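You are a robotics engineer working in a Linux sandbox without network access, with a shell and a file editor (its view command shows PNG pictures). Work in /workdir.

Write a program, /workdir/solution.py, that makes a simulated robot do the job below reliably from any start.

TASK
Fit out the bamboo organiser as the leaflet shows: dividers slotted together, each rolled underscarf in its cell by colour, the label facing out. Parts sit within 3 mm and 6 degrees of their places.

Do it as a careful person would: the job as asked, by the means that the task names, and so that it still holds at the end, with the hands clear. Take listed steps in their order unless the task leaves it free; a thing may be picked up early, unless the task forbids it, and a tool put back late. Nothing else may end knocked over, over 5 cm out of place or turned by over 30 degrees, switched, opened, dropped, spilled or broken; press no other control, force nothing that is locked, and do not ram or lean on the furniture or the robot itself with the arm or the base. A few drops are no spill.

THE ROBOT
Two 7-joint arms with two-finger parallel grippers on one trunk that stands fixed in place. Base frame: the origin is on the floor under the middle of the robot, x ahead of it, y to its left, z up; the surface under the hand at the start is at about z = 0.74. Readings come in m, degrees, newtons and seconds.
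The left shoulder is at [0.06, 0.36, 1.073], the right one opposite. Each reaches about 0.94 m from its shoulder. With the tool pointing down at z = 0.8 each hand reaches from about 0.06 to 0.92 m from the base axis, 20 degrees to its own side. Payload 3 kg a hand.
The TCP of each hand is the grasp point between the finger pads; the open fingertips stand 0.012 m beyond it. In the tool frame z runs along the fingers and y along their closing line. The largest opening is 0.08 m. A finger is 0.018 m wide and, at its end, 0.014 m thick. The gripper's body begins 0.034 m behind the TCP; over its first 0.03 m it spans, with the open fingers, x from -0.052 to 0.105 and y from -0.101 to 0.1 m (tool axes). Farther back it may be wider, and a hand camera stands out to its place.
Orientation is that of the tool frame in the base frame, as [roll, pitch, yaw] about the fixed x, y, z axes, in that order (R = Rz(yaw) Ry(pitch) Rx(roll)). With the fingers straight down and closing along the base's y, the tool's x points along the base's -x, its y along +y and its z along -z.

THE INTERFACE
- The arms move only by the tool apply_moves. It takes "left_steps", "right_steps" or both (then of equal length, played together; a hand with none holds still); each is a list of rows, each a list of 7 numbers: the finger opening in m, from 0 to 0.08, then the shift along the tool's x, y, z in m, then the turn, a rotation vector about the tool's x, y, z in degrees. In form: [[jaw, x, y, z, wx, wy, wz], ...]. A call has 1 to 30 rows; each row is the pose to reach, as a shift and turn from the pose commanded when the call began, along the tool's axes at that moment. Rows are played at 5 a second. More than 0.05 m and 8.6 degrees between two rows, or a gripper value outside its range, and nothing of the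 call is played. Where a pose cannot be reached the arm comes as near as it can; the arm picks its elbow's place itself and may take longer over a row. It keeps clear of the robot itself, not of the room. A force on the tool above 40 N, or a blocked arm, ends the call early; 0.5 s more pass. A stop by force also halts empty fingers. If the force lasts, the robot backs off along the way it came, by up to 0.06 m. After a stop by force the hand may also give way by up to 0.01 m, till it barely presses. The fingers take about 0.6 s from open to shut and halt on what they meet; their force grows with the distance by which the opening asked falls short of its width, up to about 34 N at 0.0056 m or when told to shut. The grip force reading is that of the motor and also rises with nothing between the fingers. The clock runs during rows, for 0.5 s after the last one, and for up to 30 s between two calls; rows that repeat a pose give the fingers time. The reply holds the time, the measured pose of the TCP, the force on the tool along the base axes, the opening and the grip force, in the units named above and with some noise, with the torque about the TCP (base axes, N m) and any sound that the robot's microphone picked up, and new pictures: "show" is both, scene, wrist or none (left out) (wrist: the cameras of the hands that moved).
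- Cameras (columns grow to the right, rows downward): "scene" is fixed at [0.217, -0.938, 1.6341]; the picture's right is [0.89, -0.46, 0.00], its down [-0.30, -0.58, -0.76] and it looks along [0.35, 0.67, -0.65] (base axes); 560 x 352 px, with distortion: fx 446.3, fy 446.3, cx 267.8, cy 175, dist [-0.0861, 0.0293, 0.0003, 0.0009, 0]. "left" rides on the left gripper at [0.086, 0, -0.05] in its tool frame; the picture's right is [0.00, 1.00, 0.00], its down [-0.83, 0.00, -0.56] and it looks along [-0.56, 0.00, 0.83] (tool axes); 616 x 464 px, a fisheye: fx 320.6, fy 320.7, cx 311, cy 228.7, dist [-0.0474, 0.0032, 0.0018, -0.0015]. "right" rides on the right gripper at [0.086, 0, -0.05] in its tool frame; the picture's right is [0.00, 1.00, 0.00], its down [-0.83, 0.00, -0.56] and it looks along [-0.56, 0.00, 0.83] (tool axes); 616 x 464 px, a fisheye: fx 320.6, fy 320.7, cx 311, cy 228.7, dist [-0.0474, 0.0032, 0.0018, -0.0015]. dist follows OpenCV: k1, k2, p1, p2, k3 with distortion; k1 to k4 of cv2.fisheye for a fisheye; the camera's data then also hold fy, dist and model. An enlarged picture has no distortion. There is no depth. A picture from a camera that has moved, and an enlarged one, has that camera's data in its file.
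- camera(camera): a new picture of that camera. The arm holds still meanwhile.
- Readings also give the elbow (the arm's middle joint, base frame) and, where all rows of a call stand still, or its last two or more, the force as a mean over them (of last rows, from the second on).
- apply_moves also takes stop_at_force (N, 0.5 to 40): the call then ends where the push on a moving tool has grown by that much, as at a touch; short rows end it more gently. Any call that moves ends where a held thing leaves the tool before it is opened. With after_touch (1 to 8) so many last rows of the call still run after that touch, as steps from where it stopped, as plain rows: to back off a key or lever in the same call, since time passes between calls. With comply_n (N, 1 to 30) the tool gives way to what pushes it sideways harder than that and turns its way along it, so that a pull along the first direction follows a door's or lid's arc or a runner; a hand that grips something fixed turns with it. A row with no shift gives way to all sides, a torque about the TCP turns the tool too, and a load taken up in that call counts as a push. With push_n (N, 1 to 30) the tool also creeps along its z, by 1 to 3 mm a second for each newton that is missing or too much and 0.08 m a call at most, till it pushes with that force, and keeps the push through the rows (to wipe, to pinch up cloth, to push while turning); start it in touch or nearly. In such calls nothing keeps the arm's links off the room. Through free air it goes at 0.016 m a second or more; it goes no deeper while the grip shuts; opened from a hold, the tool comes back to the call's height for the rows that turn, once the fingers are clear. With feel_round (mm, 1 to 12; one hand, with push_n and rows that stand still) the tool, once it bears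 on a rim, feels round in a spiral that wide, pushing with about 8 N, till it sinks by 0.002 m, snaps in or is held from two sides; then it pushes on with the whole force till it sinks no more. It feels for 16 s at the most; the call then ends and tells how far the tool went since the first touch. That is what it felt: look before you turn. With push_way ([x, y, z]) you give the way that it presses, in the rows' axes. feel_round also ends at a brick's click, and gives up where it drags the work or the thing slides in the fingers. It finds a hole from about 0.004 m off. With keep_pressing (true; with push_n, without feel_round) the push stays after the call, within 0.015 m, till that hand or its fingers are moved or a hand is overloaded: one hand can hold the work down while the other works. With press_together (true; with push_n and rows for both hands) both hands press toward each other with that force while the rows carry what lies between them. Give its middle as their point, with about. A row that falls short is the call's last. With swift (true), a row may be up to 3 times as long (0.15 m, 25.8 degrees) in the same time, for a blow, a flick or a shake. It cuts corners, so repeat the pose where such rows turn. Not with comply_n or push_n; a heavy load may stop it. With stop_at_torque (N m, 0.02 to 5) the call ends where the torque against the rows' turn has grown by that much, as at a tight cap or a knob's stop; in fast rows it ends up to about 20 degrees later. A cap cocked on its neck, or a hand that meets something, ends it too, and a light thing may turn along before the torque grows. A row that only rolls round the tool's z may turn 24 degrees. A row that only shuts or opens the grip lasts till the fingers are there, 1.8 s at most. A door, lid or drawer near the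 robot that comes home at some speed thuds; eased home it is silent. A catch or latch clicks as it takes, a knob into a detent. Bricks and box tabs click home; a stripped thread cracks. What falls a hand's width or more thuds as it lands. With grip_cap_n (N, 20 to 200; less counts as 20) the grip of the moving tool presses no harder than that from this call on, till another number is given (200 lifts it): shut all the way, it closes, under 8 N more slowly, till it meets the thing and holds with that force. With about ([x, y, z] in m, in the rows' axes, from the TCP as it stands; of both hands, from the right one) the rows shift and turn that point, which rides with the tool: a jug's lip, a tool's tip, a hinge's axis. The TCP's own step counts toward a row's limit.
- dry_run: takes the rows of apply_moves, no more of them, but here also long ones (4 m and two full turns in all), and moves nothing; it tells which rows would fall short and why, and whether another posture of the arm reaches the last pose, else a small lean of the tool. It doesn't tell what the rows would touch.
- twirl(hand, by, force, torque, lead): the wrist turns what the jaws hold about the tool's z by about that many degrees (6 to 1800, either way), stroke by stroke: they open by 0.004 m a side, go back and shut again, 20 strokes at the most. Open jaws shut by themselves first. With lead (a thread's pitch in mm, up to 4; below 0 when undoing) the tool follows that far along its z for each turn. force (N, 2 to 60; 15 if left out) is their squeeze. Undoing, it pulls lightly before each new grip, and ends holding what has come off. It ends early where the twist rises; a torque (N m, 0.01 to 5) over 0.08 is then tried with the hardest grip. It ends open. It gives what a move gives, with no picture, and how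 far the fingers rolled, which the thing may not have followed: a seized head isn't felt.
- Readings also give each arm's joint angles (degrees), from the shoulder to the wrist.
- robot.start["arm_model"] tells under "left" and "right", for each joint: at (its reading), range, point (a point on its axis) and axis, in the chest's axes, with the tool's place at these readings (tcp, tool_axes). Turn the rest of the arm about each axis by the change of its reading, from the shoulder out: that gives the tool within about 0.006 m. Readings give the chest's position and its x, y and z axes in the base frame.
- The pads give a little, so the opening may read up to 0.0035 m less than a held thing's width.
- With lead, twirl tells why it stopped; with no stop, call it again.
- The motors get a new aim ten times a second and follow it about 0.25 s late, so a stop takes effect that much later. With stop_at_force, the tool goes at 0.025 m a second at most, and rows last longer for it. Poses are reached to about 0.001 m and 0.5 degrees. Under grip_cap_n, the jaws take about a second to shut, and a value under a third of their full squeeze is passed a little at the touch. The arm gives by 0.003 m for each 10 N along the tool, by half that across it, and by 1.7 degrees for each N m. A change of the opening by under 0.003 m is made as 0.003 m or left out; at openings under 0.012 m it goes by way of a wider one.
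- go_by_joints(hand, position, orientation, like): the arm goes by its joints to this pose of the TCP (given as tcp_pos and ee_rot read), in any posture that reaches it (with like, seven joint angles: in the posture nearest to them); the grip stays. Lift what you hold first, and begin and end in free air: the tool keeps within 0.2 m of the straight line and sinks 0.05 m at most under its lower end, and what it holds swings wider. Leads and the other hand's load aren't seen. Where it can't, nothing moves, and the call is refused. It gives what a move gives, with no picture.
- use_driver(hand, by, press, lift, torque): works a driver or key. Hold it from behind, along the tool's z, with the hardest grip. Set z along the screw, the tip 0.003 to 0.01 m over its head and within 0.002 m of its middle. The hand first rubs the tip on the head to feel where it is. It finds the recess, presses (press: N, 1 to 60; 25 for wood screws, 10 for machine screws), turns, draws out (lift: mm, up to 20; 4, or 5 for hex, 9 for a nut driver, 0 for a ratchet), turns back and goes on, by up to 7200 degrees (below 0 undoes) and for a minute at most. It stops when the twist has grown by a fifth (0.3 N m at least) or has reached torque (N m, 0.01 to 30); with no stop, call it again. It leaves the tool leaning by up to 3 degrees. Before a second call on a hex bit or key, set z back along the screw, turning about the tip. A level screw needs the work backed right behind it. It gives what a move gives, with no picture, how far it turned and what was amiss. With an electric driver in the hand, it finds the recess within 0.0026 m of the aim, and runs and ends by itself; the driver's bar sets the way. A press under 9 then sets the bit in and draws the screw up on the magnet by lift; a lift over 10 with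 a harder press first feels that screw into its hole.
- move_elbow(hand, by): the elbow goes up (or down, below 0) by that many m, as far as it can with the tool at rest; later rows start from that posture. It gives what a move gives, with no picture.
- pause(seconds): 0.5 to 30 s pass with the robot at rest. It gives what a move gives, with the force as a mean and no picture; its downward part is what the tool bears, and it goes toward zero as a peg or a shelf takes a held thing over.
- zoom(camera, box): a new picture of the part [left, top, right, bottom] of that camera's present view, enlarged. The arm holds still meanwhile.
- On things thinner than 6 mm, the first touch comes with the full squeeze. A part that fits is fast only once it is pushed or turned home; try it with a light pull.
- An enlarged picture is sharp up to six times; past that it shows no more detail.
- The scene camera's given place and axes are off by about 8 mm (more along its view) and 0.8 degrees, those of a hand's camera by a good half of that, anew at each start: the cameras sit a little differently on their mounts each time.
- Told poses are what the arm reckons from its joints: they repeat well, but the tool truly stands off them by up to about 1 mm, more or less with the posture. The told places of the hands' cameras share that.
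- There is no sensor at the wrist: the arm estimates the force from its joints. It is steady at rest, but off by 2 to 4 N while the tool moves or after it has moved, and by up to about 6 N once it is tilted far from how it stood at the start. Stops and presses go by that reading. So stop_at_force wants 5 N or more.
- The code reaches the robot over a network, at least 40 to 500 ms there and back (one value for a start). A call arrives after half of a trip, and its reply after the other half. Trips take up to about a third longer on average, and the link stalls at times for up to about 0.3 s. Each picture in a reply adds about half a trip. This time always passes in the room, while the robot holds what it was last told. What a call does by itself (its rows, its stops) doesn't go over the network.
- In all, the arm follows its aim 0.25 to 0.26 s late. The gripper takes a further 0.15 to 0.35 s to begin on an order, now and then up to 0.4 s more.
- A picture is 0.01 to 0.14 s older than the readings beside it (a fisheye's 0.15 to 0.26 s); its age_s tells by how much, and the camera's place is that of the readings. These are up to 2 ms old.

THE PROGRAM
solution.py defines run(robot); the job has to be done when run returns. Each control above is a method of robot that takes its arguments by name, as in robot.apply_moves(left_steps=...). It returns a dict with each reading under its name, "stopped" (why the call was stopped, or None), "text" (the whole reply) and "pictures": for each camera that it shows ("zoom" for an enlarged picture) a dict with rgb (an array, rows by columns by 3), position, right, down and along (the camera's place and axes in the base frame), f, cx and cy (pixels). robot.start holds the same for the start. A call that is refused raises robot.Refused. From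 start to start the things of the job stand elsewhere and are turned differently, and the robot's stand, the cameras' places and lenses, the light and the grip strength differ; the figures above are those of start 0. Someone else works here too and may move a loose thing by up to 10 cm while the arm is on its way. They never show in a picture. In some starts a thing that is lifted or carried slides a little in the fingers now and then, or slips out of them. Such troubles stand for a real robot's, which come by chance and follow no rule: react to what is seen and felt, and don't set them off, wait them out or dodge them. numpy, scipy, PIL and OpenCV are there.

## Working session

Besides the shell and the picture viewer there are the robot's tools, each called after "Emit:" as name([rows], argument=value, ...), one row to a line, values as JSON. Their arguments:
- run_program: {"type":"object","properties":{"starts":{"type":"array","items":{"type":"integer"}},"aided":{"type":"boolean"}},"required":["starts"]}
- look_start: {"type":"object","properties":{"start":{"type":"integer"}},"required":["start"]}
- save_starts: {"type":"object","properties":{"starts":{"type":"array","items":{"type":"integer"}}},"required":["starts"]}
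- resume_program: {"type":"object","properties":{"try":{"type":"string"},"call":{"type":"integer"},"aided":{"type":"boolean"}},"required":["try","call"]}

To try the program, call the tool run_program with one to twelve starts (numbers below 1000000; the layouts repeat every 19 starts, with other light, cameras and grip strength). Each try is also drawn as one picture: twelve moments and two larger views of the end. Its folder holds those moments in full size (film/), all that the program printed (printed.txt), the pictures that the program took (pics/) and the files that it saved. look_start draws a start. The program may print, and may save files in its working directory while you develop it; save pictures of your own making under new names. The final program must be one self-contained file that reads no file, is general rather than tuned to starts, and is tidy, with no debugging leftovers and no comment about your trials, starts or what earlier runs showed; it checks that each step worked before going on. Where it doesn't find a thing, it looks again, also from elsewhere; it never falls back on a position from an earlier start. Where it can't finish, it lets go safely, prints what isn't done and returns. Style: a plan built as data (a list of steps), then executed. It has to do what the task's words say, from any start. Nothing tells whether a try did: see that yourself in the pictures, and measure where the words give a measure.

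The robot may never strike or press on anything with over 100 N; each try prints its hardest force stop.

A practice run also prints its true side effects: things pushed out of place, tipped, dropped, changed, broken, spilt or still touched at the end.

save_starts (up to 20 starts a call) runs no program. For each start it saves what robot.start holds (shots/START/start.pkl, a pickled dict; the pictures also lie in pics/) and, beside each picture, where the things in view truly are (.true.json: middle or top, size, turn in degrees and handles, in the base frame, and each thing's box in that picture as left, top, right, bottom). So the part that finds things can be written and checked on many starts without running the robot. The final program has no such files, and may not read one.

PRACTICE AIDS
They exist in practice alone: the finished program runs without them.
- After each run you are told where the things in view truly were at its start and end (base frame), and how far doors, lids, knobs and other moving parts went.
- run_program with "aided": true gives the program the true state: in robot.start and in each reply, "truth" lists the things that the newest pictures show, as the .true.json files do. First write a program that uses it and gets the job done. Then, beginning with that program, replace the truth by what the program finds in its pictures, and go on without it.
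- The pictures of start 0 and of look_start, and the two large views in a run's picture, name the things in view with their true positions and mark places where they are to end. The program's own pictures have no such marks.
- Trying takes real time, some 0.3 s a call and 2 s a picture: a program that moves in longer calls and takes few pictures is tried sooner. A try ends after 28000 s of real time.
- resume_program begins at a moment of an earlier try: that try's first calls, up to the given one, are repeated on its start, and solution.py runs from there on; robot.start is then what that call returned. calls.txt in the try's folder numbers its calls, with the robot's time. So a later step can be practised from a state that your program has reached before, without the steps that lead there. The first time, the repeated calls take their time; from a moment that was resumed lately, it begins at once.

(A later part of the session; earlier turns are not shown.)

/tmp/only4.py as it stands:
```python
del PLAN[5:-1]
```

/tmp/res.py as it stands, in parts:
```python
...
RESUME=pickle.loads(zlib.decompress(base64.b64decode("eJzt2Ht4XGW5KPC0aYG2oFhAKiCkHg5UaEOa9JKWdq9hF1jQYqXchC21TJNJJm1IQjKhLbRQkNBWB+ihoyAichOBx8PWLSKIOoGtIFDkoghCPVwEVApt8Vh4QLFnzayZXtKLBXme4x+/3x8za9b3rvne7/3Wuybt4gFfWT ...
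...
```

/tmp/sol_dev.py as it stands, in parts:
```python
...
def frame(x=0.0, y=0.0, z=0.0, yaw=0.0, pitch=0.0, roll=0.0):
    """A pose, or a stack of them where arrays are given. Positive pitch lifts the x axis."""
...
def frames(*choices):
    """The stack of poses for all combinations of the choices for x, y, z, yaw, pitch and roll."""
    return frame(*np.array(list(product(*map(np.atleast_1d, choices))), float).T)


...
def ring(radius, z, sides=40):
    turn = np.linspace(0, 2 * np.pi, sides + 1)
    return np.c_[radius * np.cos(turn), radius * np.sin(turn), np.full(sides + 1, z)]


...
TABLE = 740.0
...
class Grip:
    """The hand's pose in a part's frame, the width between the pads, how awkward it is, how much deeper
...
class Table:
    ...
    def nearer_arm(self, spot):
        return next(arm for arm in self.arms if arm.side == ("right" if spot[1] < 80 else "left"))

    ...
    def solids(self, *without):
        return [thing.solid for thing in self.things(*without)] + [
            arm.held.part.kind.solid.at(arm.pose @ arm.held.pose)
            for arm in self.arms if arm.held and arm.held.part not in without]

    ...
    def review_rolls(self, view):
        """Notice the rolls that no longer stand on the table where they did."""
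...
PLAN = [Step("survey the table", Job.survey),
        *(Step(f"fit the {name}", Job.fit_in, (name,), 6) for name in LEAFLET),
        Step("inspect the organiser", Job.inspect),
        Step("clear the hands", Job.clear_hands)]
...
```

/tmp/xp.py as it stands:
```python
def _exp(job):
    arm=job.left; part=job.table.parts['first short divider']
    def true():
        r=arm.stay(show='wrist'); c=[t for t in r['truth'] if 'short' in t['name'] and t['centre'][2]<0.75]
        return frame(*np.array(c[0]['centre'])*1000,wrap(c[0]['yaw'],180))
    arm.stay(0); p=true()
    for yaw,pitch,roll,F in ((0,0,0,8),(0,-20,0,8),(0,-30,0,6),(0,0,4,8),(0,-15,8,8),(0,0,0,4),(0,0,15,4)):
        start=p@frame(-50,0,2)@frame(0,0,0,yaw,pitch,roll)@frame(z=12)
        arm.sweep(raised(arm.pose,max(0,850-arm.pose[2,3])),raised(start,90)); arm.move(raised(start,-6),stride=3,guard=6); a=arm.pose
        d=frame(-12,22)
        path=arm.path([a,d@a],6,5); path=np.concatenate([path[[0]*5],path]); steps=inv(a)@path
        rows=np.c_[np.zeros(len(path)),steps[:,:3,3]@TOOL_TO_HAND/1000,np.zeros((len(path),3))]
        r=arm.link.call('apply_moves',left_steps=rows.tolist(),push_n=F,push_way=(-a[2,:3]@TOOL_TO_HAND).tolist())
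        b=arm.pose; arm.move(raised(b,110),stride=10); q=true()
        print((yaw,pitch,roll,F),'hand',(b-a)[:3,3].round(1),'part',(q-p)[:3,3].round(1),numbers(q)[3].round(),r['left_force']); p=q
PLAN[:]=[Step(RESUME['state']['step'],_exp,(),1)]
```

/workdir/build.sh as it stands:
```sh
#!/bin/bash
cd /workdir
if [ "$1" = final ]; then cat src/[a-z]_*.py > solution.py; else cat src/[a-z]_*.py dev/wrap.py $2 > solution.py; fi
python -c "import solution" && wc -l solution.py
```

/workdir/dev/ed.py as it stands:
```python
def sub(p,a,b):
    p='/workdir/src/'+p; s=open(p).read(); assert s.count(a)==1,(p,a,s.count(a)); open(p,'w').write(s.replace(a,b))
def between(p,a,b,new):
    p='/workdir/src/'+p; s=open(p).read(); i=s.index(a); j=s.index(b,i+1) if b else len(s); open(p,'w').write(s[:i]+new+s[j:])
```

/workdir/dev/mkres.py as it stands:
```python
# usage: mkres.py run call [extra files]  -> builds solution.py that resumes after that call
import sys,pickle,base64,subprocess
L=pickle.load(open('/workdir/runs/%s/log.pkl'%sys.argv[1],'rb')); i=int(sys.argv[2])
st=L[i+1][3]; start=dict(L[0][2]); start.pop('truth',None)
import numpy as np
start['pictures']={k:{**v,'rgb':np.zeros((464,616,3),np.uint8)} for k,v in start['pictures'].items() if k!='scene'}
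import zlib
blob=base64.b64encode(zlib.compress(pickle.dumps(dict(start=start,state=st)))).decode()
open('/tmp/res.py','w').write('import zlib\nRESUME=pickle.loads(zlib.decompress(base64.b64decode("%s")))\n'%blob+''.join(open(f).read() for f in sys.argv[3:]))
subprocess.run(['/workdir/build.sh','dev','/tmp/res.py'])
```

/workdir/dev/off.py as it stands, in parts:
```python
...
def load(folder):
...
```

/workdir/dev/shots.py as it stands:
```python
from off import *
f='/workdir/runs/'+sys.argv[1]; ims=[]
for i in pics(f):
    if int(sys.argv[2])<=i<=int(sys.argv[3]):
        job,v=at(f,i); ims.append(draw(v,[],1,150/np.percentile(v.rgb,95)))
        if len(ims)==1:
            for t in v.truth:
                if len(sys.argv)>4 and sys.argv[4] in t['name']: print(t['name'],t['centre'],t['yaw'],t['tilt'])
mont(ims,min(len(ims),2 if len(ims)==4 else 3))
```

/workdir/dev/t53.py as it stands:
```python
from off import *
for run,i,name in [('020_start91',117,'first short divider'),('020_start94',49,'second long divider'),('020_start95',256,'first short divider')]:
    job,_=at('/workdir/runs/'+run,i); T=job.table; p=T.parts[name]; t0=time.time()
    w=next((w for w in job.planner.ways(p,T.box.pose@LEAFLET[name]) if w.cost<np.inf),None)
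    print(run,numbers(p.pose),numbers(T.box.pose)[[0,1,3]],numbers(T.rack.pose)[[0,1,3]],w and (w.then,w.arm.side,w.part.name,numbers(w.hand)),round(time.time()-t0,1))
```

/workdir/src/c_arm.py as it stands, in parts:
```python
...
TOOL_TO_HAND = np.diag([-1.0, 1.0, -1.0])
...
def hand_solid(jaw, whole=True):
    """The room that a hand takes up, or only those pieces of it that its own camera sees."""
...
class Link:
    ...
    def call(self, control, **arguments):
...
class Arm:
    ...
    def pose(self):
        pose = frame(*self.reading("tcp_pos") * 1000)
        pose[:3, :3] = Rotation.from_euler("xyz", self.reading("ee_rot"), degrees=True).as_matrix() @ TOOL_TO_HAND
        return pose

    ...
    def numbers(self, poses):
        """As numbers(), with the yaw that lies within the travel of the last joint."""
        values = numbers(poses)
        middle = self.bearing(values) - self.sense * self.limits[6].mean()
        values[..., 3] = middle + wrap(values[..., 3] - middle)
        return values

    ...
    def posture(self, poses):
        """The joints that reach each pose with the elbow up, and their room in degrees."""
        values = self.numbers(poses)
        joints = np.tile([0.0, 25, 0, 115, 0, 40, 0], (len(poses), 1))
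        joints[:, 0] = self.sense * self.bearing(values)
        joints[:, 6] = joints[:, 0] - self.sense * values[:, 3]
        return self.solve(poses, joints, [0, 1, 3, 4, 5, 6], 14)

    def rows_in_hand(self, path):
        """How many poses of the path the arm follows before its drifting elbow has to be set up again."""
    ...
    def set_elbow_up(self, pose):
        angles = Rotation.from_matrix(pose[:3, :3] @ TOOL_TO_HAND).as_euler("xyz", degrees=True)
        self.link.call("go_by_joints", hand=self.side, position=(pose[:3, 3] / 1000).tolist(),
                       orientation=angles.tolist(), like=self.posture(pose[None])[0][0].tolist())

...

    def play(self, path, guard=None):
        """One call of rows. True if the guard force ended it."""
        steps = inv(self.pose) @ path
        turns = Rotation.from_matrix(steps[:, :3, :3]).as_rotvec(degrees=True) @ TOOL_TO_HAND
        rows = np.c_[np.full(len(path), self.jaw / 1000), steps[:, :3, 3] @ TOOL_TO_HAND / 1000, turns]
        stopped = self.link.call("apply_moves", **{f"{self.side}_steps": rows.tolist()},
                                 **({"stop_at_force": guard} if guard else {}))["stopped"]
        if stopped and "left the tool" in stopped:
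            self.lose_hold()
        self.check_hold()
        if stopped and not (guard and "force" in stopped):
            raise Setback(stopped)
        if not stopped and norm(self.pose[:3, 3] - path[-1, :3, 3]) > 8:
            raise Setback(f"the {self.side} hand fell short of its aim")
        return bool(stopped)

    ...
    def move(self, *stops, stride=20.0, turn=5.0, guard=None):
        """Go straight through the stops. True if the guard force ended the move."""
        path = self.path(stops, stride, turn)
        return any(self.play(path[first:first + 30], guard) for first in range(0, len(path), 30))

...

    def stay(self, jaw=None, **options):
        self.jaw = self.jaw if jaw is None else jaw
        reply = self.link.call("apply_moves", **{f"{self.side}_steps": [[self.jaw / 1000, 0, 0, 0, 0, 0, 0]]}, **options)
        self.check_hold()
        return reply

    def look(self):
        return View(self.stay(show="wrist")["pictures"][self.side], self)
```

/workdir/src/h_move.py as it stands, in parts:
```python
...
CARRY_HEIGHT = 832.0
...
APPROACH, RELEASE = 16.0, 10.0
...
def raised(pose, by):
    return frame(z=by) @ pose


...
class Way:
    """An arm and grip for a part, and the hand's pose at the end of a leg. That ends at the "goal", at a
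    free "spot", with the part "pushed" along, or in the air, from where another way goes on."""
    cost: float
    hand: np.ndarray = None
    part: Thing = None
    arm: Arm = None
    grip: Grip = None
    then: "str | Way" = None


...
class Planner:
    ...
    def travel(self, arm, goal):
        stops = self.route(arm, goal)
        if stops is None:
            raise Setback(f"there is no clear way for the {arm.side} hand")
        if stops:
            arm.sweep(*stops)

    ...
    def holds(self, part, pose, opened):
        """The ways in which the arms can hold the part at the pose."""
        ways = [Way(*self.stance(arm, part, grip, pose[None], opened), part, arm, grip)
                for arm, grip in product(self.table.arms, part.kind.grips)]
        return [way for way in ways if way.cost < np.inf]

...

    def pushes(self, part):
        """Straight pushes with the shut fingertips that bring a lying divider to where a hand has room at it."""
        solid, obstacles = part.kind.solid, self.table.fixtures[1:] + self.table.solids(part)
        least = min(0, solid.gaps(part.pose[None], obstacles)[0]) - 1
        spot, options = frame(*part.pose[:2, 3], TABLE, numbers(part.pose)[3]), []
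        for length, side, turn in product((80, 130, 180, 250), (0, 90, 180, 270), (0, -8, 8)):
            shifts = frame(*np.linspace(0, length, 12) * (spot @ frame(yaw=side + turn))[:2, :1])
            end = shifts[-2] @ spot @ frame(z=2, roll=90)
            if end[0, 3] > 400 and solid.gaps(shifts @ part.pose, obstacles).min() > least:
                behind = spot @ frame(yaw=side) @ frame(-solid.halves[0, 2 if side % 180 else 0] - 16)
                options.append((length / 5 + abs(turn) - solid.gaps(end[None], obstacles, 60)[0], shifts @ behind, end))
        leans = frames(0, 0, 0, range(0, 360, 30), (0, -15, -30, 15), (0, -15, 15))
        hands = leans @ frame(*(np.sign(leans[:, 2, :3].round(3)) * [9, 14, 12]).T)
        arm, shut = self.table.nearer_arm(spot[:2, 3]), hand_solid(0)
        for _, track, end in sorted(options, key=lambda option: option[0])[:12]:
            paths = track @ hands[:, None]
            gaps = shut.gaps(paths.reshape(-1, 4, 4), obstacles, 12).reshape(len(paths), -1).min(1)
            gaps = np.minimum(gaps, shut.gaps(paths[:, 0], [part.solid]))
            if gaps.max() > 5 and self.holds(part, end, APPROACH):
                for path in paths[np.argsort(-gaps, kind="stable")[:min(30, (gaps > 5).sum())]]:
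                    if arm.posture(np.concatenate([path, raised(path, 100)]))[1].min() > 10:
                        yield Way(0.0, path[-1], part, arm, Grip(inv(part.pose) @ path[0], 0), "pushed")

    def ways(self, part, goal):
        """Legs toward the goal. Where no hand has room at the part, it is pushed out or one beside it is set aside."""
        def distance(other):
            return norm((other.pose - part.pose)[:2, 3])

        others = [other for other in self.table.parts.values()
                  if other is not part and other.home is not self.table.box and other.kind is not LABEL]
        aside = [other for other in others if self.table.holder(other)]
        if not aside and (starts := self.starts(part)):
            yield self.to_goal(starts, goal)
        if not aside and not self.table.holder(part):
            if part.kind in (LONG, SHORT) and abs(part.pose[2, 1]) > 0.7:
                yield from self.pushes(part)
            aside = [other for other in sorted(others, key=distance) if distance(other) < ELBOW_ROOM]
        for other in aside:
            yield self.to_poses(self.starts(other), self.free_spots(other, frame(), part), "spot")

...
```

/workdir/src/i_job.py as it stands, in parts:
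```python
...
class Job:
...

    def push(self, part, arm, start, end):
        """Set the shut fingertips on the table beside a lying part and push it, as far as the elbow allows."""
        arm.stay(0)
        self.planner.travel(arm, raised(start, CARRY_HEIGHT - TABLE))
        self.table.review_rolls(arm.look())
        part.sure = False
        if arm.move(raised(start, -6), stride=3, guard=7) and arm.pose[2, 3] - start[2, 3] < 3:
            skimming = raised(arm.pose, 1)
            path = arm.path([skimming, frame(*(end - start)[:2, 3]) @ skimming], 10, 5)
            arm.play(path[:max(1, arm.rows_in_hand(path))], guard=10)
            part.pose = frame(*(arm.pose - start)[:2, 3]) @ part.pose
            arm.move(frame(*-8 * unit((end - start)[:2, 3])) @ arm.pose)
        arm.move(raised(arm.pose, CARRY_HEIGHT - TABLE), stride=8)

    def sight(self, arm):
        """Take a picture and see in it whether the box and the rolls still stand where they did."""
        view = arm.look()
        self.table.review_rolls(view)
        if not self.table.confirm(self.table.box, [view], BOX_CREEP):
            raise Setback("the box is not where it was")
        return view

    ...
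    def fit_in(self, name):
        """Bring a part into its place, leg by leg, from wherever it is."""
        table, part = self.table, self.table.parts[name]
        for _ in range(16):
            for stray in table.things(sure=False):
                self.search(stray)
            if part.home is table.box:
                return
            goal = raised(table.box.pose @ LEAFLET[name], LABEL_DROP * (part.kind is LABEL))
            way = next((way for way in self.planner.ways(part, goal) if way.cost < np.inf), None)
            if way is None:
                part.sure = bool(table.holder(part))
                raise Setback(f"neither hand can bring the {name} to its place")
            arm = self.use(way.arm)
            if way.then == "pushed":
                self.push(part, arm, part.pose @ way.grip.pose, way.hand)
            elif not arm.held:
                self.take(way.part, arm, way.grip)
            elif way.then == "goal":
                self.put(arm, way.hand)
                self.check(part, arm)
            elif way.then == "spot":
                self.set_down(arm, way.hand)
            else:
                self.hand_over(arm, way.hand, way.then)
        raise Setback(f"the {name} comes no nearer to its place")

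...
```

Emit:
resume_program(try="022_start91", call=202, aided=true)

```text
start 91: the program crashed; ended at 587 s after 0 calls; force stops 0; side effects: none; picture: runs/023_start91/film.png
truly, at the start (base frame, m): bamboo organiser middle [0.672, 0.076, 0.765], turned 172.0 degrees; long divider middle [0.593, 0.394, 0.765], turned 38.0 degrees; short divider middle [0.639, 0.334, 0.765], turned 38.0 degrees; long divider middle [0.616, 0.364, 0.765], turned 38.0 degrees; short divider middle [0.662, 0.304, 0.765], turned 38.0 degrees; label card middle [0.685, 0.274, 0.768], turned 38.0 degrees; rolled underscarf middle [0.626, -0.23, 0.774], turned 114.0 degrees; rolled underscarf middle [0.788, -0.306, 0.774], turned 118.0 degrees; rolled underscarf middle [0.52, -0.097, 0.774], turned -5.0 degrees; rolled underscarf middle [0.751, -0.098, 0.774], turned 77.0 degrees; rolled underscarf middle [0.381, -0.163, 0.774], turned 164.0 degrees; rolled underscarf middle [0.622, -0.076, 0.774], turned -55.0 degrees; rolled underscarf middle [0.456, -0.195, 0.774], turned 106.0 degrees; rolled underscarf middle [0.667, -0.318, 0.774], turned -4.0 degrees; rolled underscarf middle [0.811, -0.232, 0.774], turned 78.0 degrees; divider rack middle [0.639, 0.334, 0.748], turned -52.0 degrees
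truly, at the end (base frame, m): bamboo organiser middle [0.672, 0.074, 0.765], turned 173.0 degrees; long divider middle [0.676, 0.098, 0.768], turned -8.0 degrees; short divider middle [0.552, 0.223, 0.742], turned -8.0 degrees; long divider middle [0.669, 0.044, 0.768], turned -8.0 degrees; short divider middle [0.641, 0.076, 0.768], turned -97.0 degrees; label card middle [0.685, 0.274, 0.768], turned 38.0 degrees; rolled underscarf middle [0.626, -0.23, 0.774], turned 114.0 degrees; rolled underscarf middle [0.788, -0.306, 0.774], turned 118.0 degrees; rolled underscarf middle [0.52, -0.097, 0.774], turned -5.0 degrees; rolled underscarf middle [0.751, -0.098, 0.774], turned 77.0 degrees; rolled underscarf middle [0.381, -0.163, 0.774], turned 164.0 degrees; rolled underscarf middle [0.622, -0.076, 0.774], turned -55.0 degrees; rolled underscarf middle [0.456, -0.195, 0.774], turned 106.0 degrees; rolled underscarf middle [0.667, -0.318, 0.774], turned -4.0 degrees; rolled underscarf middle [0.811, -0.232, 0.774], turned 78.0 degrees; divider rack middle [0.639, 0.334, 0.748], turned -52.0 degrees
#0 cpu 0 real 0
Traceback (most recent call last):
  File "solution.py", line 1685, in run
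    try: _run(robot)
         ~~~~^^^^^^^
  File "solution.py", line 1629, in run
    job = Job(robot)
  File "solution.py", line 1670, in _new_init
    _init(self,robot); JOB[0]=self
    ~~~~~^^^^^^^^^^^^
  File "solution.py", line 1311, in __init__
    self.fresh_views = [View(robot.start["pictures"][arm.side], arm) for arm in self.arms]
                             ~~~~~~~~~~~~~~~~~~~~~~~^^^^^^^^^^
KeyError: 'right'
```

```bash
cd /workdir/dev; sed -i "s|^st=L\[i+1\]\[3\]; start=dict(L\[0\]\[2\])|import glob\nL0=next(l for f in sorted(glob.glob('/workdir/runs/*_'+sys.argv[1].split('_')[1]),reverse=True) if f<='/workdir/runs/'+sys.argv[1] and 'right' in (l:=pickle.load(open(f+'/log.pkl','rb'))[0][2])['pictures'] and 'arm_model' in l)\nst=L[i+1][3]; start=dict(L0)|" mkres.py; python mkres.py 022_start91 86 /tmp/xp.py
```

```text
1707 solution.py
```

Emit:
resume_program(try="022_start91", call=202, aided=true)

```text
start 91: the program ran to its end; ended at 707 s after 41 calls; force stops 0; side effects: none; picture: runs/024_start91/film.png
truly, at the start (base frame, m): bamboo organiser middle [0.672, 0.076, 0.765], turned 172.0 degrees; long divider middle [0.593, 0.394, 0.765], turned 38.0 degrees; short divider middle [0.639, 0.334, 0.765], turned 38.0 degrees; long divider middle [0.616, 0.364, 0.765], turned 38.0 degrees; short divider middle [0.662, 0.304, 0.765], turned 38.0 degrees; label card middle [0.685, 0.274, 0.768], turned 38.0 degrees; rolled underscarf middle [0.626, -0.23, 0.774], turned 114.0 degrees; rolled underscarf middle [0.788, -0.306, 0.774], turned 118.0 degrees; rolled underscarf middle [0.52, -0.097, 0.774], turned -5.0 degrees; rolled underscarf middle [0.751, -0.098, 0.774], turned 77.0 degrees; rolled underscarf middle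 [0.381, -0.163, 0.774], turned 164.0 degrees; rolled underscarf middle [0.622, -0.076, 0.774], turned -55.0 degrees; rolled underscarf middle [0.456, -0.195, 0.774], turned 106.0 degrees; rolled underscarf middle [0.667, -0.318, 0.774], turned -4.0 degrees; rolled underscarf middle [0.811, -0.232, 0.774], turned 78.0 degrees; divider rack middle [0.639, 0.334, 0.748], turned -52.0 degrees
truly, at the end (base frame, m): bamboo organiser middle [0.672, 0.074, 0.765], turned 173.0 degrees; long divider middle [0.676, 0.098, 0.768], turned -8.0 degrees; short divider middle [0.508, 0.311, 0.742], turned -13.0 degrees; long divider middle [0.669, 0.044, 0.768], turned -8.0 degrees; short divider middle [0.641, 0.076, 0.768], turned -97.0 degrees; label card middle [0.685, 0.274, 0.768], turned 38.0 degrees; rolled underscarf middle [0.626, -0.23, 0.774], turned 114.0 degrees; rolled underscarf middle [0.788, -0.306, 0.774], turned 118.0 degrees; rolled underscarf middle [0.52, -0.097, 0.774], turned -5.0 degrees; rolled underscarf middle [0.751, -0.098, 0.774], turned 77.0 degrees; rolled underscarf middle [0.381, -0.163, 0.774], turned 164.0 degrees; rolled underscarf middle [0.622, -0.076, 0.774], turned -55.0 degrees; rolled underscarf middle [0.456, -0.195, 0.774], turned 106.0 degrees; rolled underscarf middle [0.667, -0.318, 0.774], turned -4.0 degrees; rolled underscarf middle [0.811, -0.232, 0.774], turned 78.0 degrees; divider rack middle [0.639, 0.334, 0.748], turned -52.0 degrees
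#8 (0, 0, 0, 8) hand [-12.   21.3   0.2] part [-7. 14.  0.] -9.0 [2.9, -1.5, 8.9]
#13 (0, -20, 0, 8) hand [-11.1  21.   -0.1] part [-9. 16.  0.] -10.0 [3.2, -3.3, 8.6]
#18 (0, -30, 0, 6) hand [-11.1  21.2  -0.2] part [-8. 14.  0.] -11.0 [2.3, -0.7, 6.0]
#24 (0, 0, 4, 8) hand [-11.7  19.7  -0.1] part [-6. 11.  0.] -12.0 [2.5, -2.4, 8.8]
#29 (0, -15, 8, 8) hand [-11.2  20.4  -0.6] part [-6. 15.  0.] -13.0 [2.5, -2.3, 7.5]
#35 (0, 0, 0, 4) hand [-11.7  22.4   0. ] part [-4.  8.  0.] -13.0 [2.3, -0.5, 2.9]
#41 (0, 0, 15, 4) hand [-11.  22.   0.] part [-4. 10.  0.] -13.0 [2.2, -2.2, 3.9]
#41 All parts are seen to sit in their places.
#41 cpu 1 real 46
```

```bash
cd /workdir/dev; cat > /tmp/e1.py <<'E'
from ed import *
sub('c_arm.py','''    def play(self, path, guard=None):
''','''    def play(self, path, guard=None, **options):
''')
sub('c_arm.py','''        stopped = self.link.call("apply_moves", **{f"{self.side}_steps": rows.tolist()},
                                 **({"stop_at_force": guard} if guard else {}))["stopped"]
''','''        options[f"{self.side}_steps"] = rows.tolist()
        stopped = self.link.call("apply_moves", **options, **({"stop_at_force": guard} if guard else {}))["stopped"]
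''')
sub('c_arm.py','''if not stopped and norm(self.pose[:3, 3] - path[-1, :3, 3]) > 8:''','''if not stopped and norm(self.pose[:3, 3] - path[-1, :3, 3]) > (30 if "push_n" in options else 8):''')
sub('c_arm.py','''    def stay(self''','''    def wipe(self, shift, force):
        """Go along the table with a steady push down on it, as far as the elbow allows."""
        path = self.path([self.pose, shift @ self.pose], 7, 5)
        path = np.concatenate([path[[0] * 5], path[1:self.rows_in_hand(path)]])[:30]
        self.play(path, push_n=force, push_way=(-self.pose[2, :3] @ TOOL_TO_HAND).tolist())

    def stay(self''')
between('i_job.py','''    def push(self''','''    def sight(self''','''    def drag(self, part, arm, start, end):
        """Press the shut fingertips on a lying part and draw it along. It follows them only part of the way."""
        arm.stay(0)
        self.planner.travel(arm, raised(start, CARRY_HEIGHT - TABLE))
        self.table.review_rolls(arm.look())
        part.sure = False
        if arm.move(raised(start, -6), stride=3, guard=7):
            arm.wipe(frame(*(end - start)[:2, 3]), 12)
            part.pose = frame(*(arm.pose - start)[:2, 3] / 2) @ part.pose
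        arm.move(raised(arm.pose, CARRY_HEIGHT - TABLE), stride=8)

''')
sub('i_job.py','''            if way.then == "pushed":
                self.push(''','''            if way.then == "dragged":
                self.drag(''')
sub('h_move.py','with the part "pushed" along','with the part "dragged" along')
sub('h_move.py','it is pushed out','it is dragged out')
sub('h_move.py','self.pushes(part)','self.drags(part)')
between('h_move.py','''    def pushes(self, part):''','''    def ways(''','''    def drags(self, part):
        """Straight pulls under the shut fingertips that bring a lying divider to where a hand has room at it."""
        solid, obstacles = part.kind.solid, self.table.fixtures[1:] + self.table.solids(part)
        least = min(0, solid.gaps(part.pose[None], obstacles)[0]) - 1
        spot, pulls = frame(*part.pose[:2, 3], TABLE + 2, numbers(part.pose)[3]), []
        for length, way in product((70, 120, 170), ring(1, 0, 24)[:-1]):
            shifts = frame(*np.linspace(0, length, 10) * way[:, None])
            end = shifts[-1] @ spot @ frame(roll=90)
            if end[0, 3] > 400 and solid.gaps(shifts @ part.pose, obstacles).min() > least:
                pulls.append((length / 5 - solid.gaps(end[None], obstacles, 60)[0], way, shifts, end))
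        presses = spot @ frames((-60, -30, 0, 30, 60), 0, 2, range(0, 360, 30), (0, -15, -30, 15), (0, -15, 15))
        corners = np.sign(presses[:, 2, :3].round(3)) * [9, 14, 12]
        arm = self.table.nearer_arm(spot[:2, 3])
        for _, way, shifts, end in sorted(pulls, key=lambda pull: pull[0])[:12]:
            if self.holds(part, end, APPROACH):
                paths = shifts @ (frame(*-8 * way) @ presses @ frame(*corners.T))[:, None]
                gaps = hand_solid(0).gaps(paths.reshape(-1, 4, 4), obstacles, 10).reshape(len(paths), -1).min(1)
                order = np.argsort(presses[:, :3, 3] @ way / 6 - gaps, kind="stable")
                for path in paths[order[gaps[order] > 4][:30]]:
                    if arm.posture(np.concatenate([path, raised(path, 100)]))[1].min() > 10:
                        yield Way(0.0, path[-1], part, arm, Grip(inv(part.pose) @ path[0], 0), "dragged")

''')
E
PYTHONPATH=. python /tmp/e1.py; python -W ignore t53.py; python mkres.py 020_start91 116 /tmp/only4.py
```

```text
020_start91 [682.57 213.68 743.15  -5.78  -0.57 -91.62] [671.94  71.71 172.7 ] [638.92 334.32  37.54] ('dragged', 'left', 'first short divider', array([476.28, 255.87, 761.03,  84.22, -15.  , -15.  ])) 0.5
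020_start94 [ 623.    224.09  752.78  143.7    -0.08 -121.66] [601.64  62.79 -97.64] [665.61 332.85 -15.95] ('dragged', 'left', 'second long divider', array([ 437.66,  345.11,  757.92, -126.3 ,  -15.  ,    0.  ])) 0.4
020_start95 [673.99 196.77 742.74 151.9    0.56  83.66] [651.45  65.5  161.79] [568.93 332.02  -2.89] ('dragged', 'left', 'first short divider', array([668.27, 259.5 , 761.03, -88.1 ,  15.  , -15.  ])) 0.4
1694 solution.py
```

Emit:
resume_program(try="020_start91", call=116, aided=true)

```text
start 91: the program ran to its end; ended at 420 s after 45 calls; force stops 0; side effects: none; picture: runs/025_start91/film.png
truly, at the start (base frame, m): bamboo organiser middle [0.672, 0.076, 0.765], turned 172.0 degrees; long divider middle [0.593, 0.394, 0.765], turned 38.0 degrees; short divider middle [0.639, 0.334, 0.765], turned 38.0 degrees; long divider middle [0.616, 0.364, 0.765], turned 38.0 degrees; short divider middle [0.662, 0.304, 0.765], turned 38.0 degrees; label card middle [0.685, 0.274, 0.768], turned 38.0 degrees; rolled underscarf middle [0.626, -0.23, 0.774], turned 114.0 degrees; rolled underscarf middle [0.788, -0.306, 0.774], turned 118.0 degrees; rolled underscarf middle [0.52, -0.097, 0.774], turned -5.0 degrees; rolled underscarf middle [0.751, -0.098, 0.774], turned 77.0 degrees; rolled underscarf middle [0.381, -0.163, 0.774], turned 164.0 degrees; rolled underscarf middle [0.622, -0.076, 0.774], turned -55.0 degrees; rolled underscarf middle [0.456, -0.195, 0.774], turned 106.0 degrees; rolled underscarf middle [0.667, -0.318, 0.774], turned -4.0 degrees; rolled underscarf middle [0.811, -0.232, 0.774], turned 78.0 degrees; divider rack middle [0.639, 0.334, 0.748], turned -52.0 degrees
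truly, at the end (base frame, m): bamboo organiser middle [0.673, 0.075, 0.765], turned 173.0 degrees; long divider middle [0.676, 0.1, 0.768], turned -7.0 degrees; short divider middle [0.705, 0.068, 0.768], turned -97.0 degrees; long divider middle [0.669, 0.045, 0.768], turned -7.0 degrees; short divider middle [0.641, 0.077, 0.768], turned -97.0 degrees; label card middle [0.685, 0.274, 0.768], turned 38.0 degrees; rolled underscarf middle [0.626, -0.23, 0.774], turned 114.0 degrees; rolled underscarf middle [0.788, -0.306, 0.774], turned 118.0 degrees; rolled underscarf middle [0.52, -0.097, 0.774], turned -5.0 degrees; rolled underscarf middle [0.751, -0.098, 0.774], turned 77.0 degrees; rolled underscarf middle [0.381, -0.163, 0.774], turned 164.0 degrees; rolled underscarf middle [0.622, -0.076, 0.774], turned -55.0 degrees; rolled underscarf middle [0.456, -0.195, 0.774], turned 106.0 degrees; rolled underscarf middle [0.667, -0.318, 0.774], turned -4.0 degrees; rolled underscarf middle [0.811, -0.232, 0.774], turned 78.0 degrees
#45 All parts are seen to sit in their places.
#45 cpu 10 real 65
```

```bash
cd /workdir/dev; grep -v cand ../runs/025_start91/notes.txt; python mkres.py 020_start94 48 /tmp/only4.py
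```

```text
#16 found first short divider [607.3 234.9 742.   -7.3  -0.  -90. ] True
#44 check first short divider 0.63 209 [ 0.   0.2  0.4 -0.  -0.2 -0. ]
1694 solution.py
```

Emit:
resume_program(try="020_start94", call=48, aided=true)

```text
start 94: the program ran to its end; ended at 321 s after 96 calls; force stops 0; side effects: none; picture: runs/026_start94/film.png
truly, at the start (base frame, m): bamboo organiser middle [0.6, 0.063, 0.765], turned -98.0 degrees; long divider middle [0.686, 0.407, 0.765], turned -16.0 degrees; short divider middle [0.666, 0.334, 0.765], turned -16.0 degrees; long divider middle [0.676, 0.37, 0.765], turned -16.0 degrees; short divider middle [0.655, 0.297, 0.765], turned -16.0 degrees; label card middle [0.645, 0.26, 0.768], turned -16.0 degrees; rolled underscarf middle [0.576, -0.19, 0.774], turned 106.0 degrees; rolled underscarf middle [0.804, -0.311, 0.774], turned 98.0 degrees; rolled underscarf middle [0.474, -0.151, 0.774], turned -134.0 degrees; rolled underscarf middle [0.699, -0.1, 0.774], turned -13.0 degrees; rolled underscarf middle [0.542, -0.361, 0.774], turned -62.0 degrees; rolled underscarf middle [0.607, -0.115, 0.774], turned 65.0 degrees; rolled underscarf middle [0.327, -0.102, 0.774], turned 171.0 degrees; rolled underscarf middle [0.615, -0.314, 0.774], turned -14.0 degrees; rolled underscarf middle [0.672, -0.192, 0.774], turned 103.0 degrees; divider rack middle [0.666, 0.334, 0.748], turned -106.0 degrees
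truly, at the end (base frame, m): bamboo organiser middle [0.601, 0.063, 0.765], turned -98.0 degrees; long divider middle [0.576, 0.066, 0.768], turned -98.0 degrees; short divider middle [0.608, 0.095, 0.768], turned -7.0 degrees; long divider middle [0.631, 0.059, 0.768], turned -98.0 degrees; short divider middle [0.599, 0.031, 0.768], turned -8.0 degrees; label card middle [0.647, 0.265, 0.767], turned -16.0 degrees; rolled underscarf middle [0.576, -0.19, 0.774], turned 106.0 degrees; rolled underscarf middle [0.804, -0.311, 0.774], turned 98.0 degrees; rolled underscarf middle [0.474, -0.151, 0.774], turned -134.0 degrees; rolled underscarf middle [0.699, -0.1, 0.774], turned -13.0 degrees; rolled underscarf middle [0.542, -0.361, 0.774], turned -62.0 degrees; rolled underscarf middle [0.607, -0.115, 0.774], turned 65.0 degrees; rolled underscarf middle [0.327, -0.102, 0.774], turned 171.0 degrees; rolled underscarf middle [0.615, -0.314, 0.774], turned -14.0 degrees; rolled underscarf middle [0.672, -0.192, 0.774], turned 103.0 degrees; short arm middle [0.524, -0.415, 0.754], turned 0.0 degrees
#96 All parts are seen to sit in their places.
#96 cpu 13 real 123
```

```bash
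cd /workdir/dev; grep -v cand ../runs/026_start94/notes.txt; python mkres.py 020_start95 255 /tmp/only4.py
```

```text
#14 found second long divider [495.4 297.2 742.  146.2  -0.  -90. ] True
#43 check second long divider 0.53 289 [-0.2 -0.4  0.4  0.1 -0.1 -0. ]
#61 check first long divider 0.61 290 [ 0.1  0.2  0.2  0.1 -0.1  0. ]
#78 check second short divider 0.68 213 [-0.   0.2 -0.  -0.1  0.  -0. ]
#95 check first short divider 0.69 280 [-0.1  0.1  1.7  0.3 -0.7 -0. ]
1694 solution.py
```

Emit:
resume_program(try="020_start95", call=255, aided=true)

```text
start 95: the program ran to its end; ended at 938 s after 92 calls; force stops 2, the hardest at 40 N; side effects: none; picture: runs/027_start95/film.png
truly, at the start (base frame, m): bamboo organiser middle [0.65, 0.07, 0.765], turned 163.0 degrees; long divider middle [0.574, 0.407, 0.765], turned -3.0 degrees; short divider middle [0.57, 0.331, 0.765], turned -3.0 degrees; long divider middle [0.572, 0.369, 0.765], turned -3.0 degrees; short divider middle [0.568, 0.294, 0.765], turned -3.0 degrees; label card middle [0.566, 0.256, 0.768], turned -3.0 degrees; rolled underscarf middle [0.617, -0.222, 0.774], turned 69.0 degrees; rolled underscarf middle [0.884, -0.285, 0.774], turned -144.0 degrees; rolled underscarf middle [0.457, -0.083, 0.774], turned -155.0 degrees; rolled underscarf middle [0.754, -0.134, 0.774], turned -22.0 degrees; rolled underscarf middle [0.39, -0.292, 0.774], turned 158.0 degrees; rolled underscarf middle [0.663, -0.109, 0.774], turned -28.0 degrees; rolled underscarf middle [0.427, -0.163, 0.774], turned -180.0 degrees; rolled underscarf middle [0.577, -0.298, 0.774], turned 164.0 degrees; rolled underscarf middle [0.574, -0.147, 0.774], turned 79.0 degrees; divider rack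 middle [0.57, 0.331, 0.748], turned -93.0 degrees
truly, at the end (base frame, m): bamboo organiser middle [0.653, 0.069, 0.765], turned 162.0 degrees; long divider middle [0.66, 0.093, 0.768], turned -18.0 degrees; short divider middle [0.682, 0.056, 0.768], turned -108.0 degrees; long divider middle [0.644, 0.04, 0.768], turned 162.0 degrees; short divider middle [0.622, 0.076, 0.768], turned 72.0 degrees; label card middle [0.566, 0.26, 0.767], turned -3.0 degrees; rolled underscarf middle [0.617, -0.222, 0.774], turned 69.0 degrees; rolled underscarf middle [0.884, -0.285, 0.774], turned -144.0 degrees; rolled underscarf middle [0.457, -0.083, 0.774], turned -155.0 degrees; rolled underscarf middle [0.754, -0.134, 0.774], turned -22.0 degrees; rolled underscarf middle [0.39, -0.292, 0.774], turned 158.0 degrees; rolled underscarf middle [0.663, -0.109, 0.774], turned -28.0 degrees; rolled underscarf middle [0.427, -0.163, 0.774], turned -180.0 degrees; rolled underscarf middle [0.577, -0.298, 0.774], turned 164.0 degrees; rolled underscarf middle [0.574, -0.147, 0.774], turned 79.0 degrees; short arm middle [0.524, -0.415, 0.754], turned 0.0 degrees
#37 fit the first short divider: stopped in row 8 (left hand): the force on the tool passed its limit at 40 N (the readings are from after the stop); the commanded pose is now the measured one
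#52 fit the first short divider: stopped in row 19 (left hand): the force on the tool passed its limit at 40 N (the readings are from after the stop); the commanded pose is now the measured one
#92 All parts are seen to sit in their places.
#92 cpu 35 real 138
```

```bash
cd /workdir/dev; grep -v cand ../runs/027_start95/notes.txt
```

```text
#15 found first short divider [678.1 201.4 742.  151.9  -0.   90. ] True
#31 found first short divider [679.8 206.9 742.  151.8  -0.   90. ] True
#46 found first short divider [682.6 214.9 742.  151.7  -0.   90. ] True
#61 found first short divider [697.8 266.9 742.  156.   -0.   90. ] True
#90 check first short divider 0.72 204 [ 0.1 -0.5 -0.3 -0.   0.6 -0. ]
```

```bash
cd /workdir/dev; python -W ignore trace.py 027_start95 1 62 | cut -c1-170 | grep -A2 'G hand.*STOP'; python - <<'E'
import pickle
L=pickle.load(open('/workdir/runs/027_start95/log.pkl','rb'))
for i in (37,52): print(L[i][2]['text'][:900]); print(len(L[i][1]['left_steps']),L[i][1]['push_way'])
E
python -W ignore shots.py 027_start95 33 48
```

```text
5 l  3G hand [634. 199. 760. -88.  15. -15.] F[1.7 0.2 0.6] w0.0 STOP row 3 : the force on th
6 l  6  hand [637. 202. 760. -88.  15. -15.] F[-2.2 -5.  12.1] w0.0
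7 l 12  hand [637. 205. 848. -88.  15. -15.] F[ 0.5 -0.5 -0.4] w0.0
--
21 l  3G hand [ 710.  170.  760. -118.   15.   15.] F[0.8 1.2 1.6] w0.0 STOP row 3 : the force on th
22 l  6  hand [ 712.  174.  760. -118.   15.   15.] F[-0.7 -4.4 12.2] w0.0
23 l 12  hand [ 711.  177.  846. -118.   15.   15.] F[ 1.6 -0.9 -0.1] w0.0
--
36 l  3G hand [ 711.  176.  760. -118.   15.   15.] F[-0.7 -1.1 -0.2] w0.0 STOP row 3 : the force on th
37 l  8  hand [ 716.  184.  762. -118.   15.   15.] F[-0.3 -2.   3.1] w9.6 STOP row 8 : the force on th
38 l 18  hand [ 715.  184.  898. -118.   15.   15.] F[0.8 0.1 1.8] w0.0
--
51 l  3G hand [702. 183. 759. -28.   0. -15.] F[ 0.5  0.6 -0.1] w0.0 STOP row 3 : the force on th
52 l 30  hand [724. 258. 759. -28.  -0. -15.] F[ 1.7 -0.1 -0.1] w0.0 STOP row 19): the force on t
53 l 18  hand [724. 258. 899. -28.  -0. -15.] F[ 3.  -2.2 -1.7] w0.0
clock: 782.9
left_tcp_pos: [0.7159, 0.1839, 0.7618]
left_ee_rot: [165.2, 14.9, 62.0]
left_force: [-0.3, -2.0, 3.1]
left_ft_torque: [0.07, -0.19, 0.0]
left_width: 0.0096
left_gripper_force: 0.1
left_joint angles: [-12.6, 51.0, 26.9, 102.2, -3.2, 22.1, -109.5]
left_elbow: [0.3528, 0.3872, 1.2148]
right_tcp_pos: [0.4384, -0.3589, 1.18]
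right_ee_rot: [-179.8, 0.0, 179.9]
right_force: [-0.2, 0.9, 1.9]
right_ft_torque: [-0.07, -0.01, -0.01]
right_width: 0.0136
right_gripper_force: 0.1
right_joint angles: [18.6, -34.1, -14.3, 134.3, -8.4, 79.1, 8.3]
right_elbow: [-0.0389, -0.4149, 1.3789]
left joints allow a turn about the tool's z of: [130.0, -270.0]
chest position: [-0.0, -0.0001, 1.0731]
chest axes: [[1.0, 0.0, 0.0001], [0.0, 1.0, 0.0001], [-0.0001, -0.0001, 1.0]]
stops so far: 1, the hardest at 40 N
stopped in row 8 (left hand): the force on the tool passed its limit at 40 N (the readings a
8 [0.2605045086426484, -0.24336606646701664, 0.9342967187511814]
clock: 832.4
left_tcp_pos: [0.7243, 0.2584, 0.7589]
left_ee_rot: [-165.2, 0.0, 151.6]
left_force: [1.7, -0.1, -0.1]
left_ft_torque: [-0.02, 0.02, -0.23]
left_width: 0.0
left_gripper_force: 0.0
left_joint angles: [-0.4, 50.5, 7.8, 89.9, 10.4, 46.3, -31.2]
left_elbow: [0.3558, 0.3511, 1.2109]
right_tcp_pos: [0.4385, -0.3588, 1.1799]
right_ee_rot: [-179.8, 0.0, 179.9]
right_force: [-0.6, -0.4, 0.8]
right_ft_torque: [0.0, -0.1, -0.14]
right_width: 0.0136
right_gripper_force: 0.0
right_joint angles: [18.5, -34.1, -14.3, 134.3, -8.3, 79.1, 8.3]
right_elbow: [-0.0389, -0.4149, 1.3789]
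left joints allow a turn about the tool's z of: [210.0, -170.0]
chest position: [0.0001, -0.0001, 1.0731]
chest axes: [[1.0, 0.0, 0.0], [0.0, 1.0, 0.0], [0.0, 0.0, 1.0]]
stops so far: 2, the hardest at 40 N
stopped in row 19 (left hand): the force on the tool passed its limit at 40 N (the readings are from after t
30 [0.0034906514152237417, 0.2571312266137274, 0.9663701918275508]
```

View /tmp/m.png

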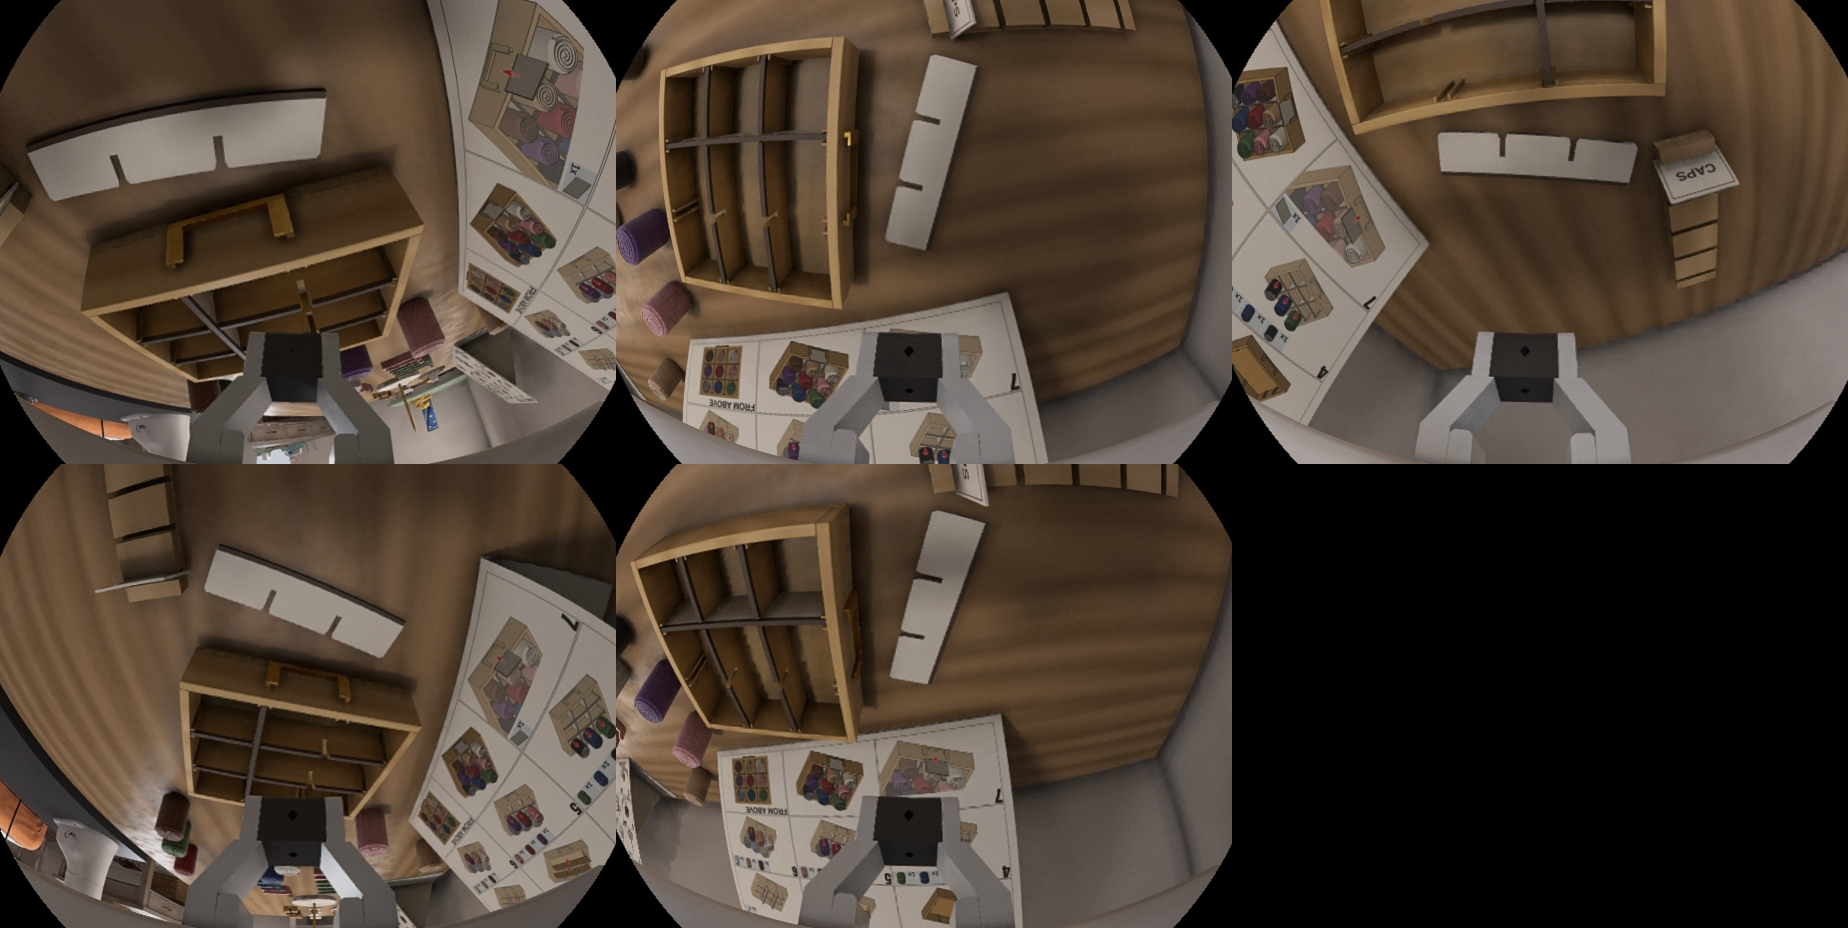

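```bash
cd /workdir/dev; cat > /tmp/e1.py <<'E'
from ed import *
sub('c_arm.py','''self.play(path, push_n=force, push_way''','''self.play(path, guard=2.5 * force, push_n=force, push_way''')
sub('h_move.py','(-60, -30, 0, 30, 60)','(-60, 0, 60)')
sub('i_job.py','''        self.planner.travel(arm, raised(start, CARRY_HEIGHT - TABLE))
        self.table.review_rolls(arm.look())
        part.sure = False
''','''        self.planner.travel(arm, raised(start, 150))
        arm.set_elbow_up(arm.pose)
        self.planner.travel(arm, raised(start, CARRY_HEIGHT - TABLE))
        self.table.review_rolls(arm.look())
        part.sure = False
''')
sub('i_job.py','(end - start)[:2, 3]), 12)','(end - start)[:2, 3]), 10)')
E
PYTHONPATH=. python /tmp/e1.py; python mkres.py 020_start95 255 /tmp/only4.py
```

```text
1696 solution.py
```

Emit:
resume_program(try="020_start95", call=255, aided=true)

```text
start 95: the program ran to its end; ended at 800 s after 50 calls; force stops 0; side effects: none; picture: runs/028_start95/film.png
truly, at the start (base frame, m): bamboo organiser middle [0.65, 0.07, 0.765], turned 163.0 degrees; long divider middle [0.574, 0.407, 0.765], turned -3.0 degrees; short divider middle [0.57, 0.331, 0.765], turned -3.0 degrees; long divider middle [0.572, 0.369, 0.765], turned -3.0 degrees; short divider middle [0.568, 0.294, 0.765], turned -3.0 degrees; label card middle [0.566, 0.256, 0.768], turned -3.0 degrees; rolled underscarf middle [0.617, -0.222, 0.774], turned 69.0 degrees; rolled underscarf middle [0.884, -0.285, 0.774], turned -144.0 degrees; rolled underscarf middle [0.457, -0.083, 0.774], turned -155.0 degrees; rolled underscarf middle [0.754, -0.134, 0.774], turned -22.0 degrees; rolled underscarf middle [0.39, -0.292, 0.774], turned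 158.0 degrees; rolled underscarf middle [0.663, -0.109, 0.774], turned -28.0 degrees; rolled underscarf middle [0.427, -0.163, 0.774], turned -180.0 degrees; rolled underscarf middle [0.577, -0.298, 0.774], turned 164.0 degrees; rolled underscarf middle [0.574, -0.147, 0.774], turned 79.0 degrees; divider rack middle [0.57, 0.331, 0.748], turned -93.0 degrees
truly, at the end (base frame, m): bamboo organiser middle [0.653, 0.069, 0.765], turned 162.0 degrees; long divider middle [0.661, 0.093, 0.768], turned -18.0 degrees; short divider middle [0.682, 0.056, 0.768], turned -108.0 degrees; long divider middle [0.644, 0.04, 0.768], turned 162.0 degrees; short divider middle [0.622, 0.076, 0.768], turned 72.0 degrees; label card middle [0.566, 0.26, 0.767], turned -3.0 degrees; rolled underscarf middle [0.617, -0.222, 0.774], turned 69.0 degrees; rolled underscarf middle [0.884, -0.285, 0.774], turned -144.0 degrees; rolled underscarf middle [0.457, -0.083, 0.774], turned -155.0 degrees; rolled underscarf middle [0.754, -0.134, 0.774], turned -22.0 degrees; rolled underscarf middle [0.39, -0.292, 0.774], turned 158.0 degrees; rolled underscarf middle [0.663, -0.109, 0.774], turned -28.0 degrees; rolled underscarf middle [0.427, -0.163, 0.774], turned -180.0 degrees; rolled underscarf middle [0.577, -0.298, 0.774], turned 164.0 degrees; rolled underscarf middle [0.574, -0.147, 0.774], turned 79.0 degrees; short arm middle [0.524, -0.415, 0.754], turned 0.0 degrees
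#50 All parts are seen to sit in their places.
#50 cpu 10 real 66
```

```bash
cd /workdir/dev; grep -v cand ../runs/028_start95/notes.txt;  python -W ignore trace.py 028_start95 1 62 | cut -c1-170 | grep -A2 'G hand.*STOP'
```

```text
#18 found first short divider [703.1 246.8 742.  152.8   0.   90. ] True
#48 check first short divider 0.67 205 [-0.  -0.5 -0.5  0.   0.   0. ]
7 l  3G hand [660. 184. 760. -88.  15. -15.] F[2.  0.5 2.2] w0.0 STOP row 3 : the force on th
8 l 15G hand [695. 244. 760. -88.  15. -15.] F[-0.2 -5.3 10.8] w0.0
9 l 12  hand [695. 245. 849. -88.  15. -15.] F[ 0.4 -0.7  1.5] w0.0
--
22 l 11G hand [652. 273. 752. -27.  -0.  -0.] F[1.2 0.3 1.4] w55.6 STOP row 11): the force on t
23 l  1  hand [652. 273. 752. -27.   0.  -0.] F[0.7 0.3 1.1] w38.8
24 l  8  part [   5.5 -187.3   93.6  171.     0.   -90. ] inhand [ 60.4   0.  -10.2  -0.2] F[1.8 0.3 1.3] w38.8
```

```bash
cd /workdir/dev; cat > /tmp/lab.py <<'E'
RESUME['state']['step']='fit the label'; del PLAN[-2]
E
python mkres.py 028_start95 49 /tmp/lab.py
```

```text
1696 solution.py
```

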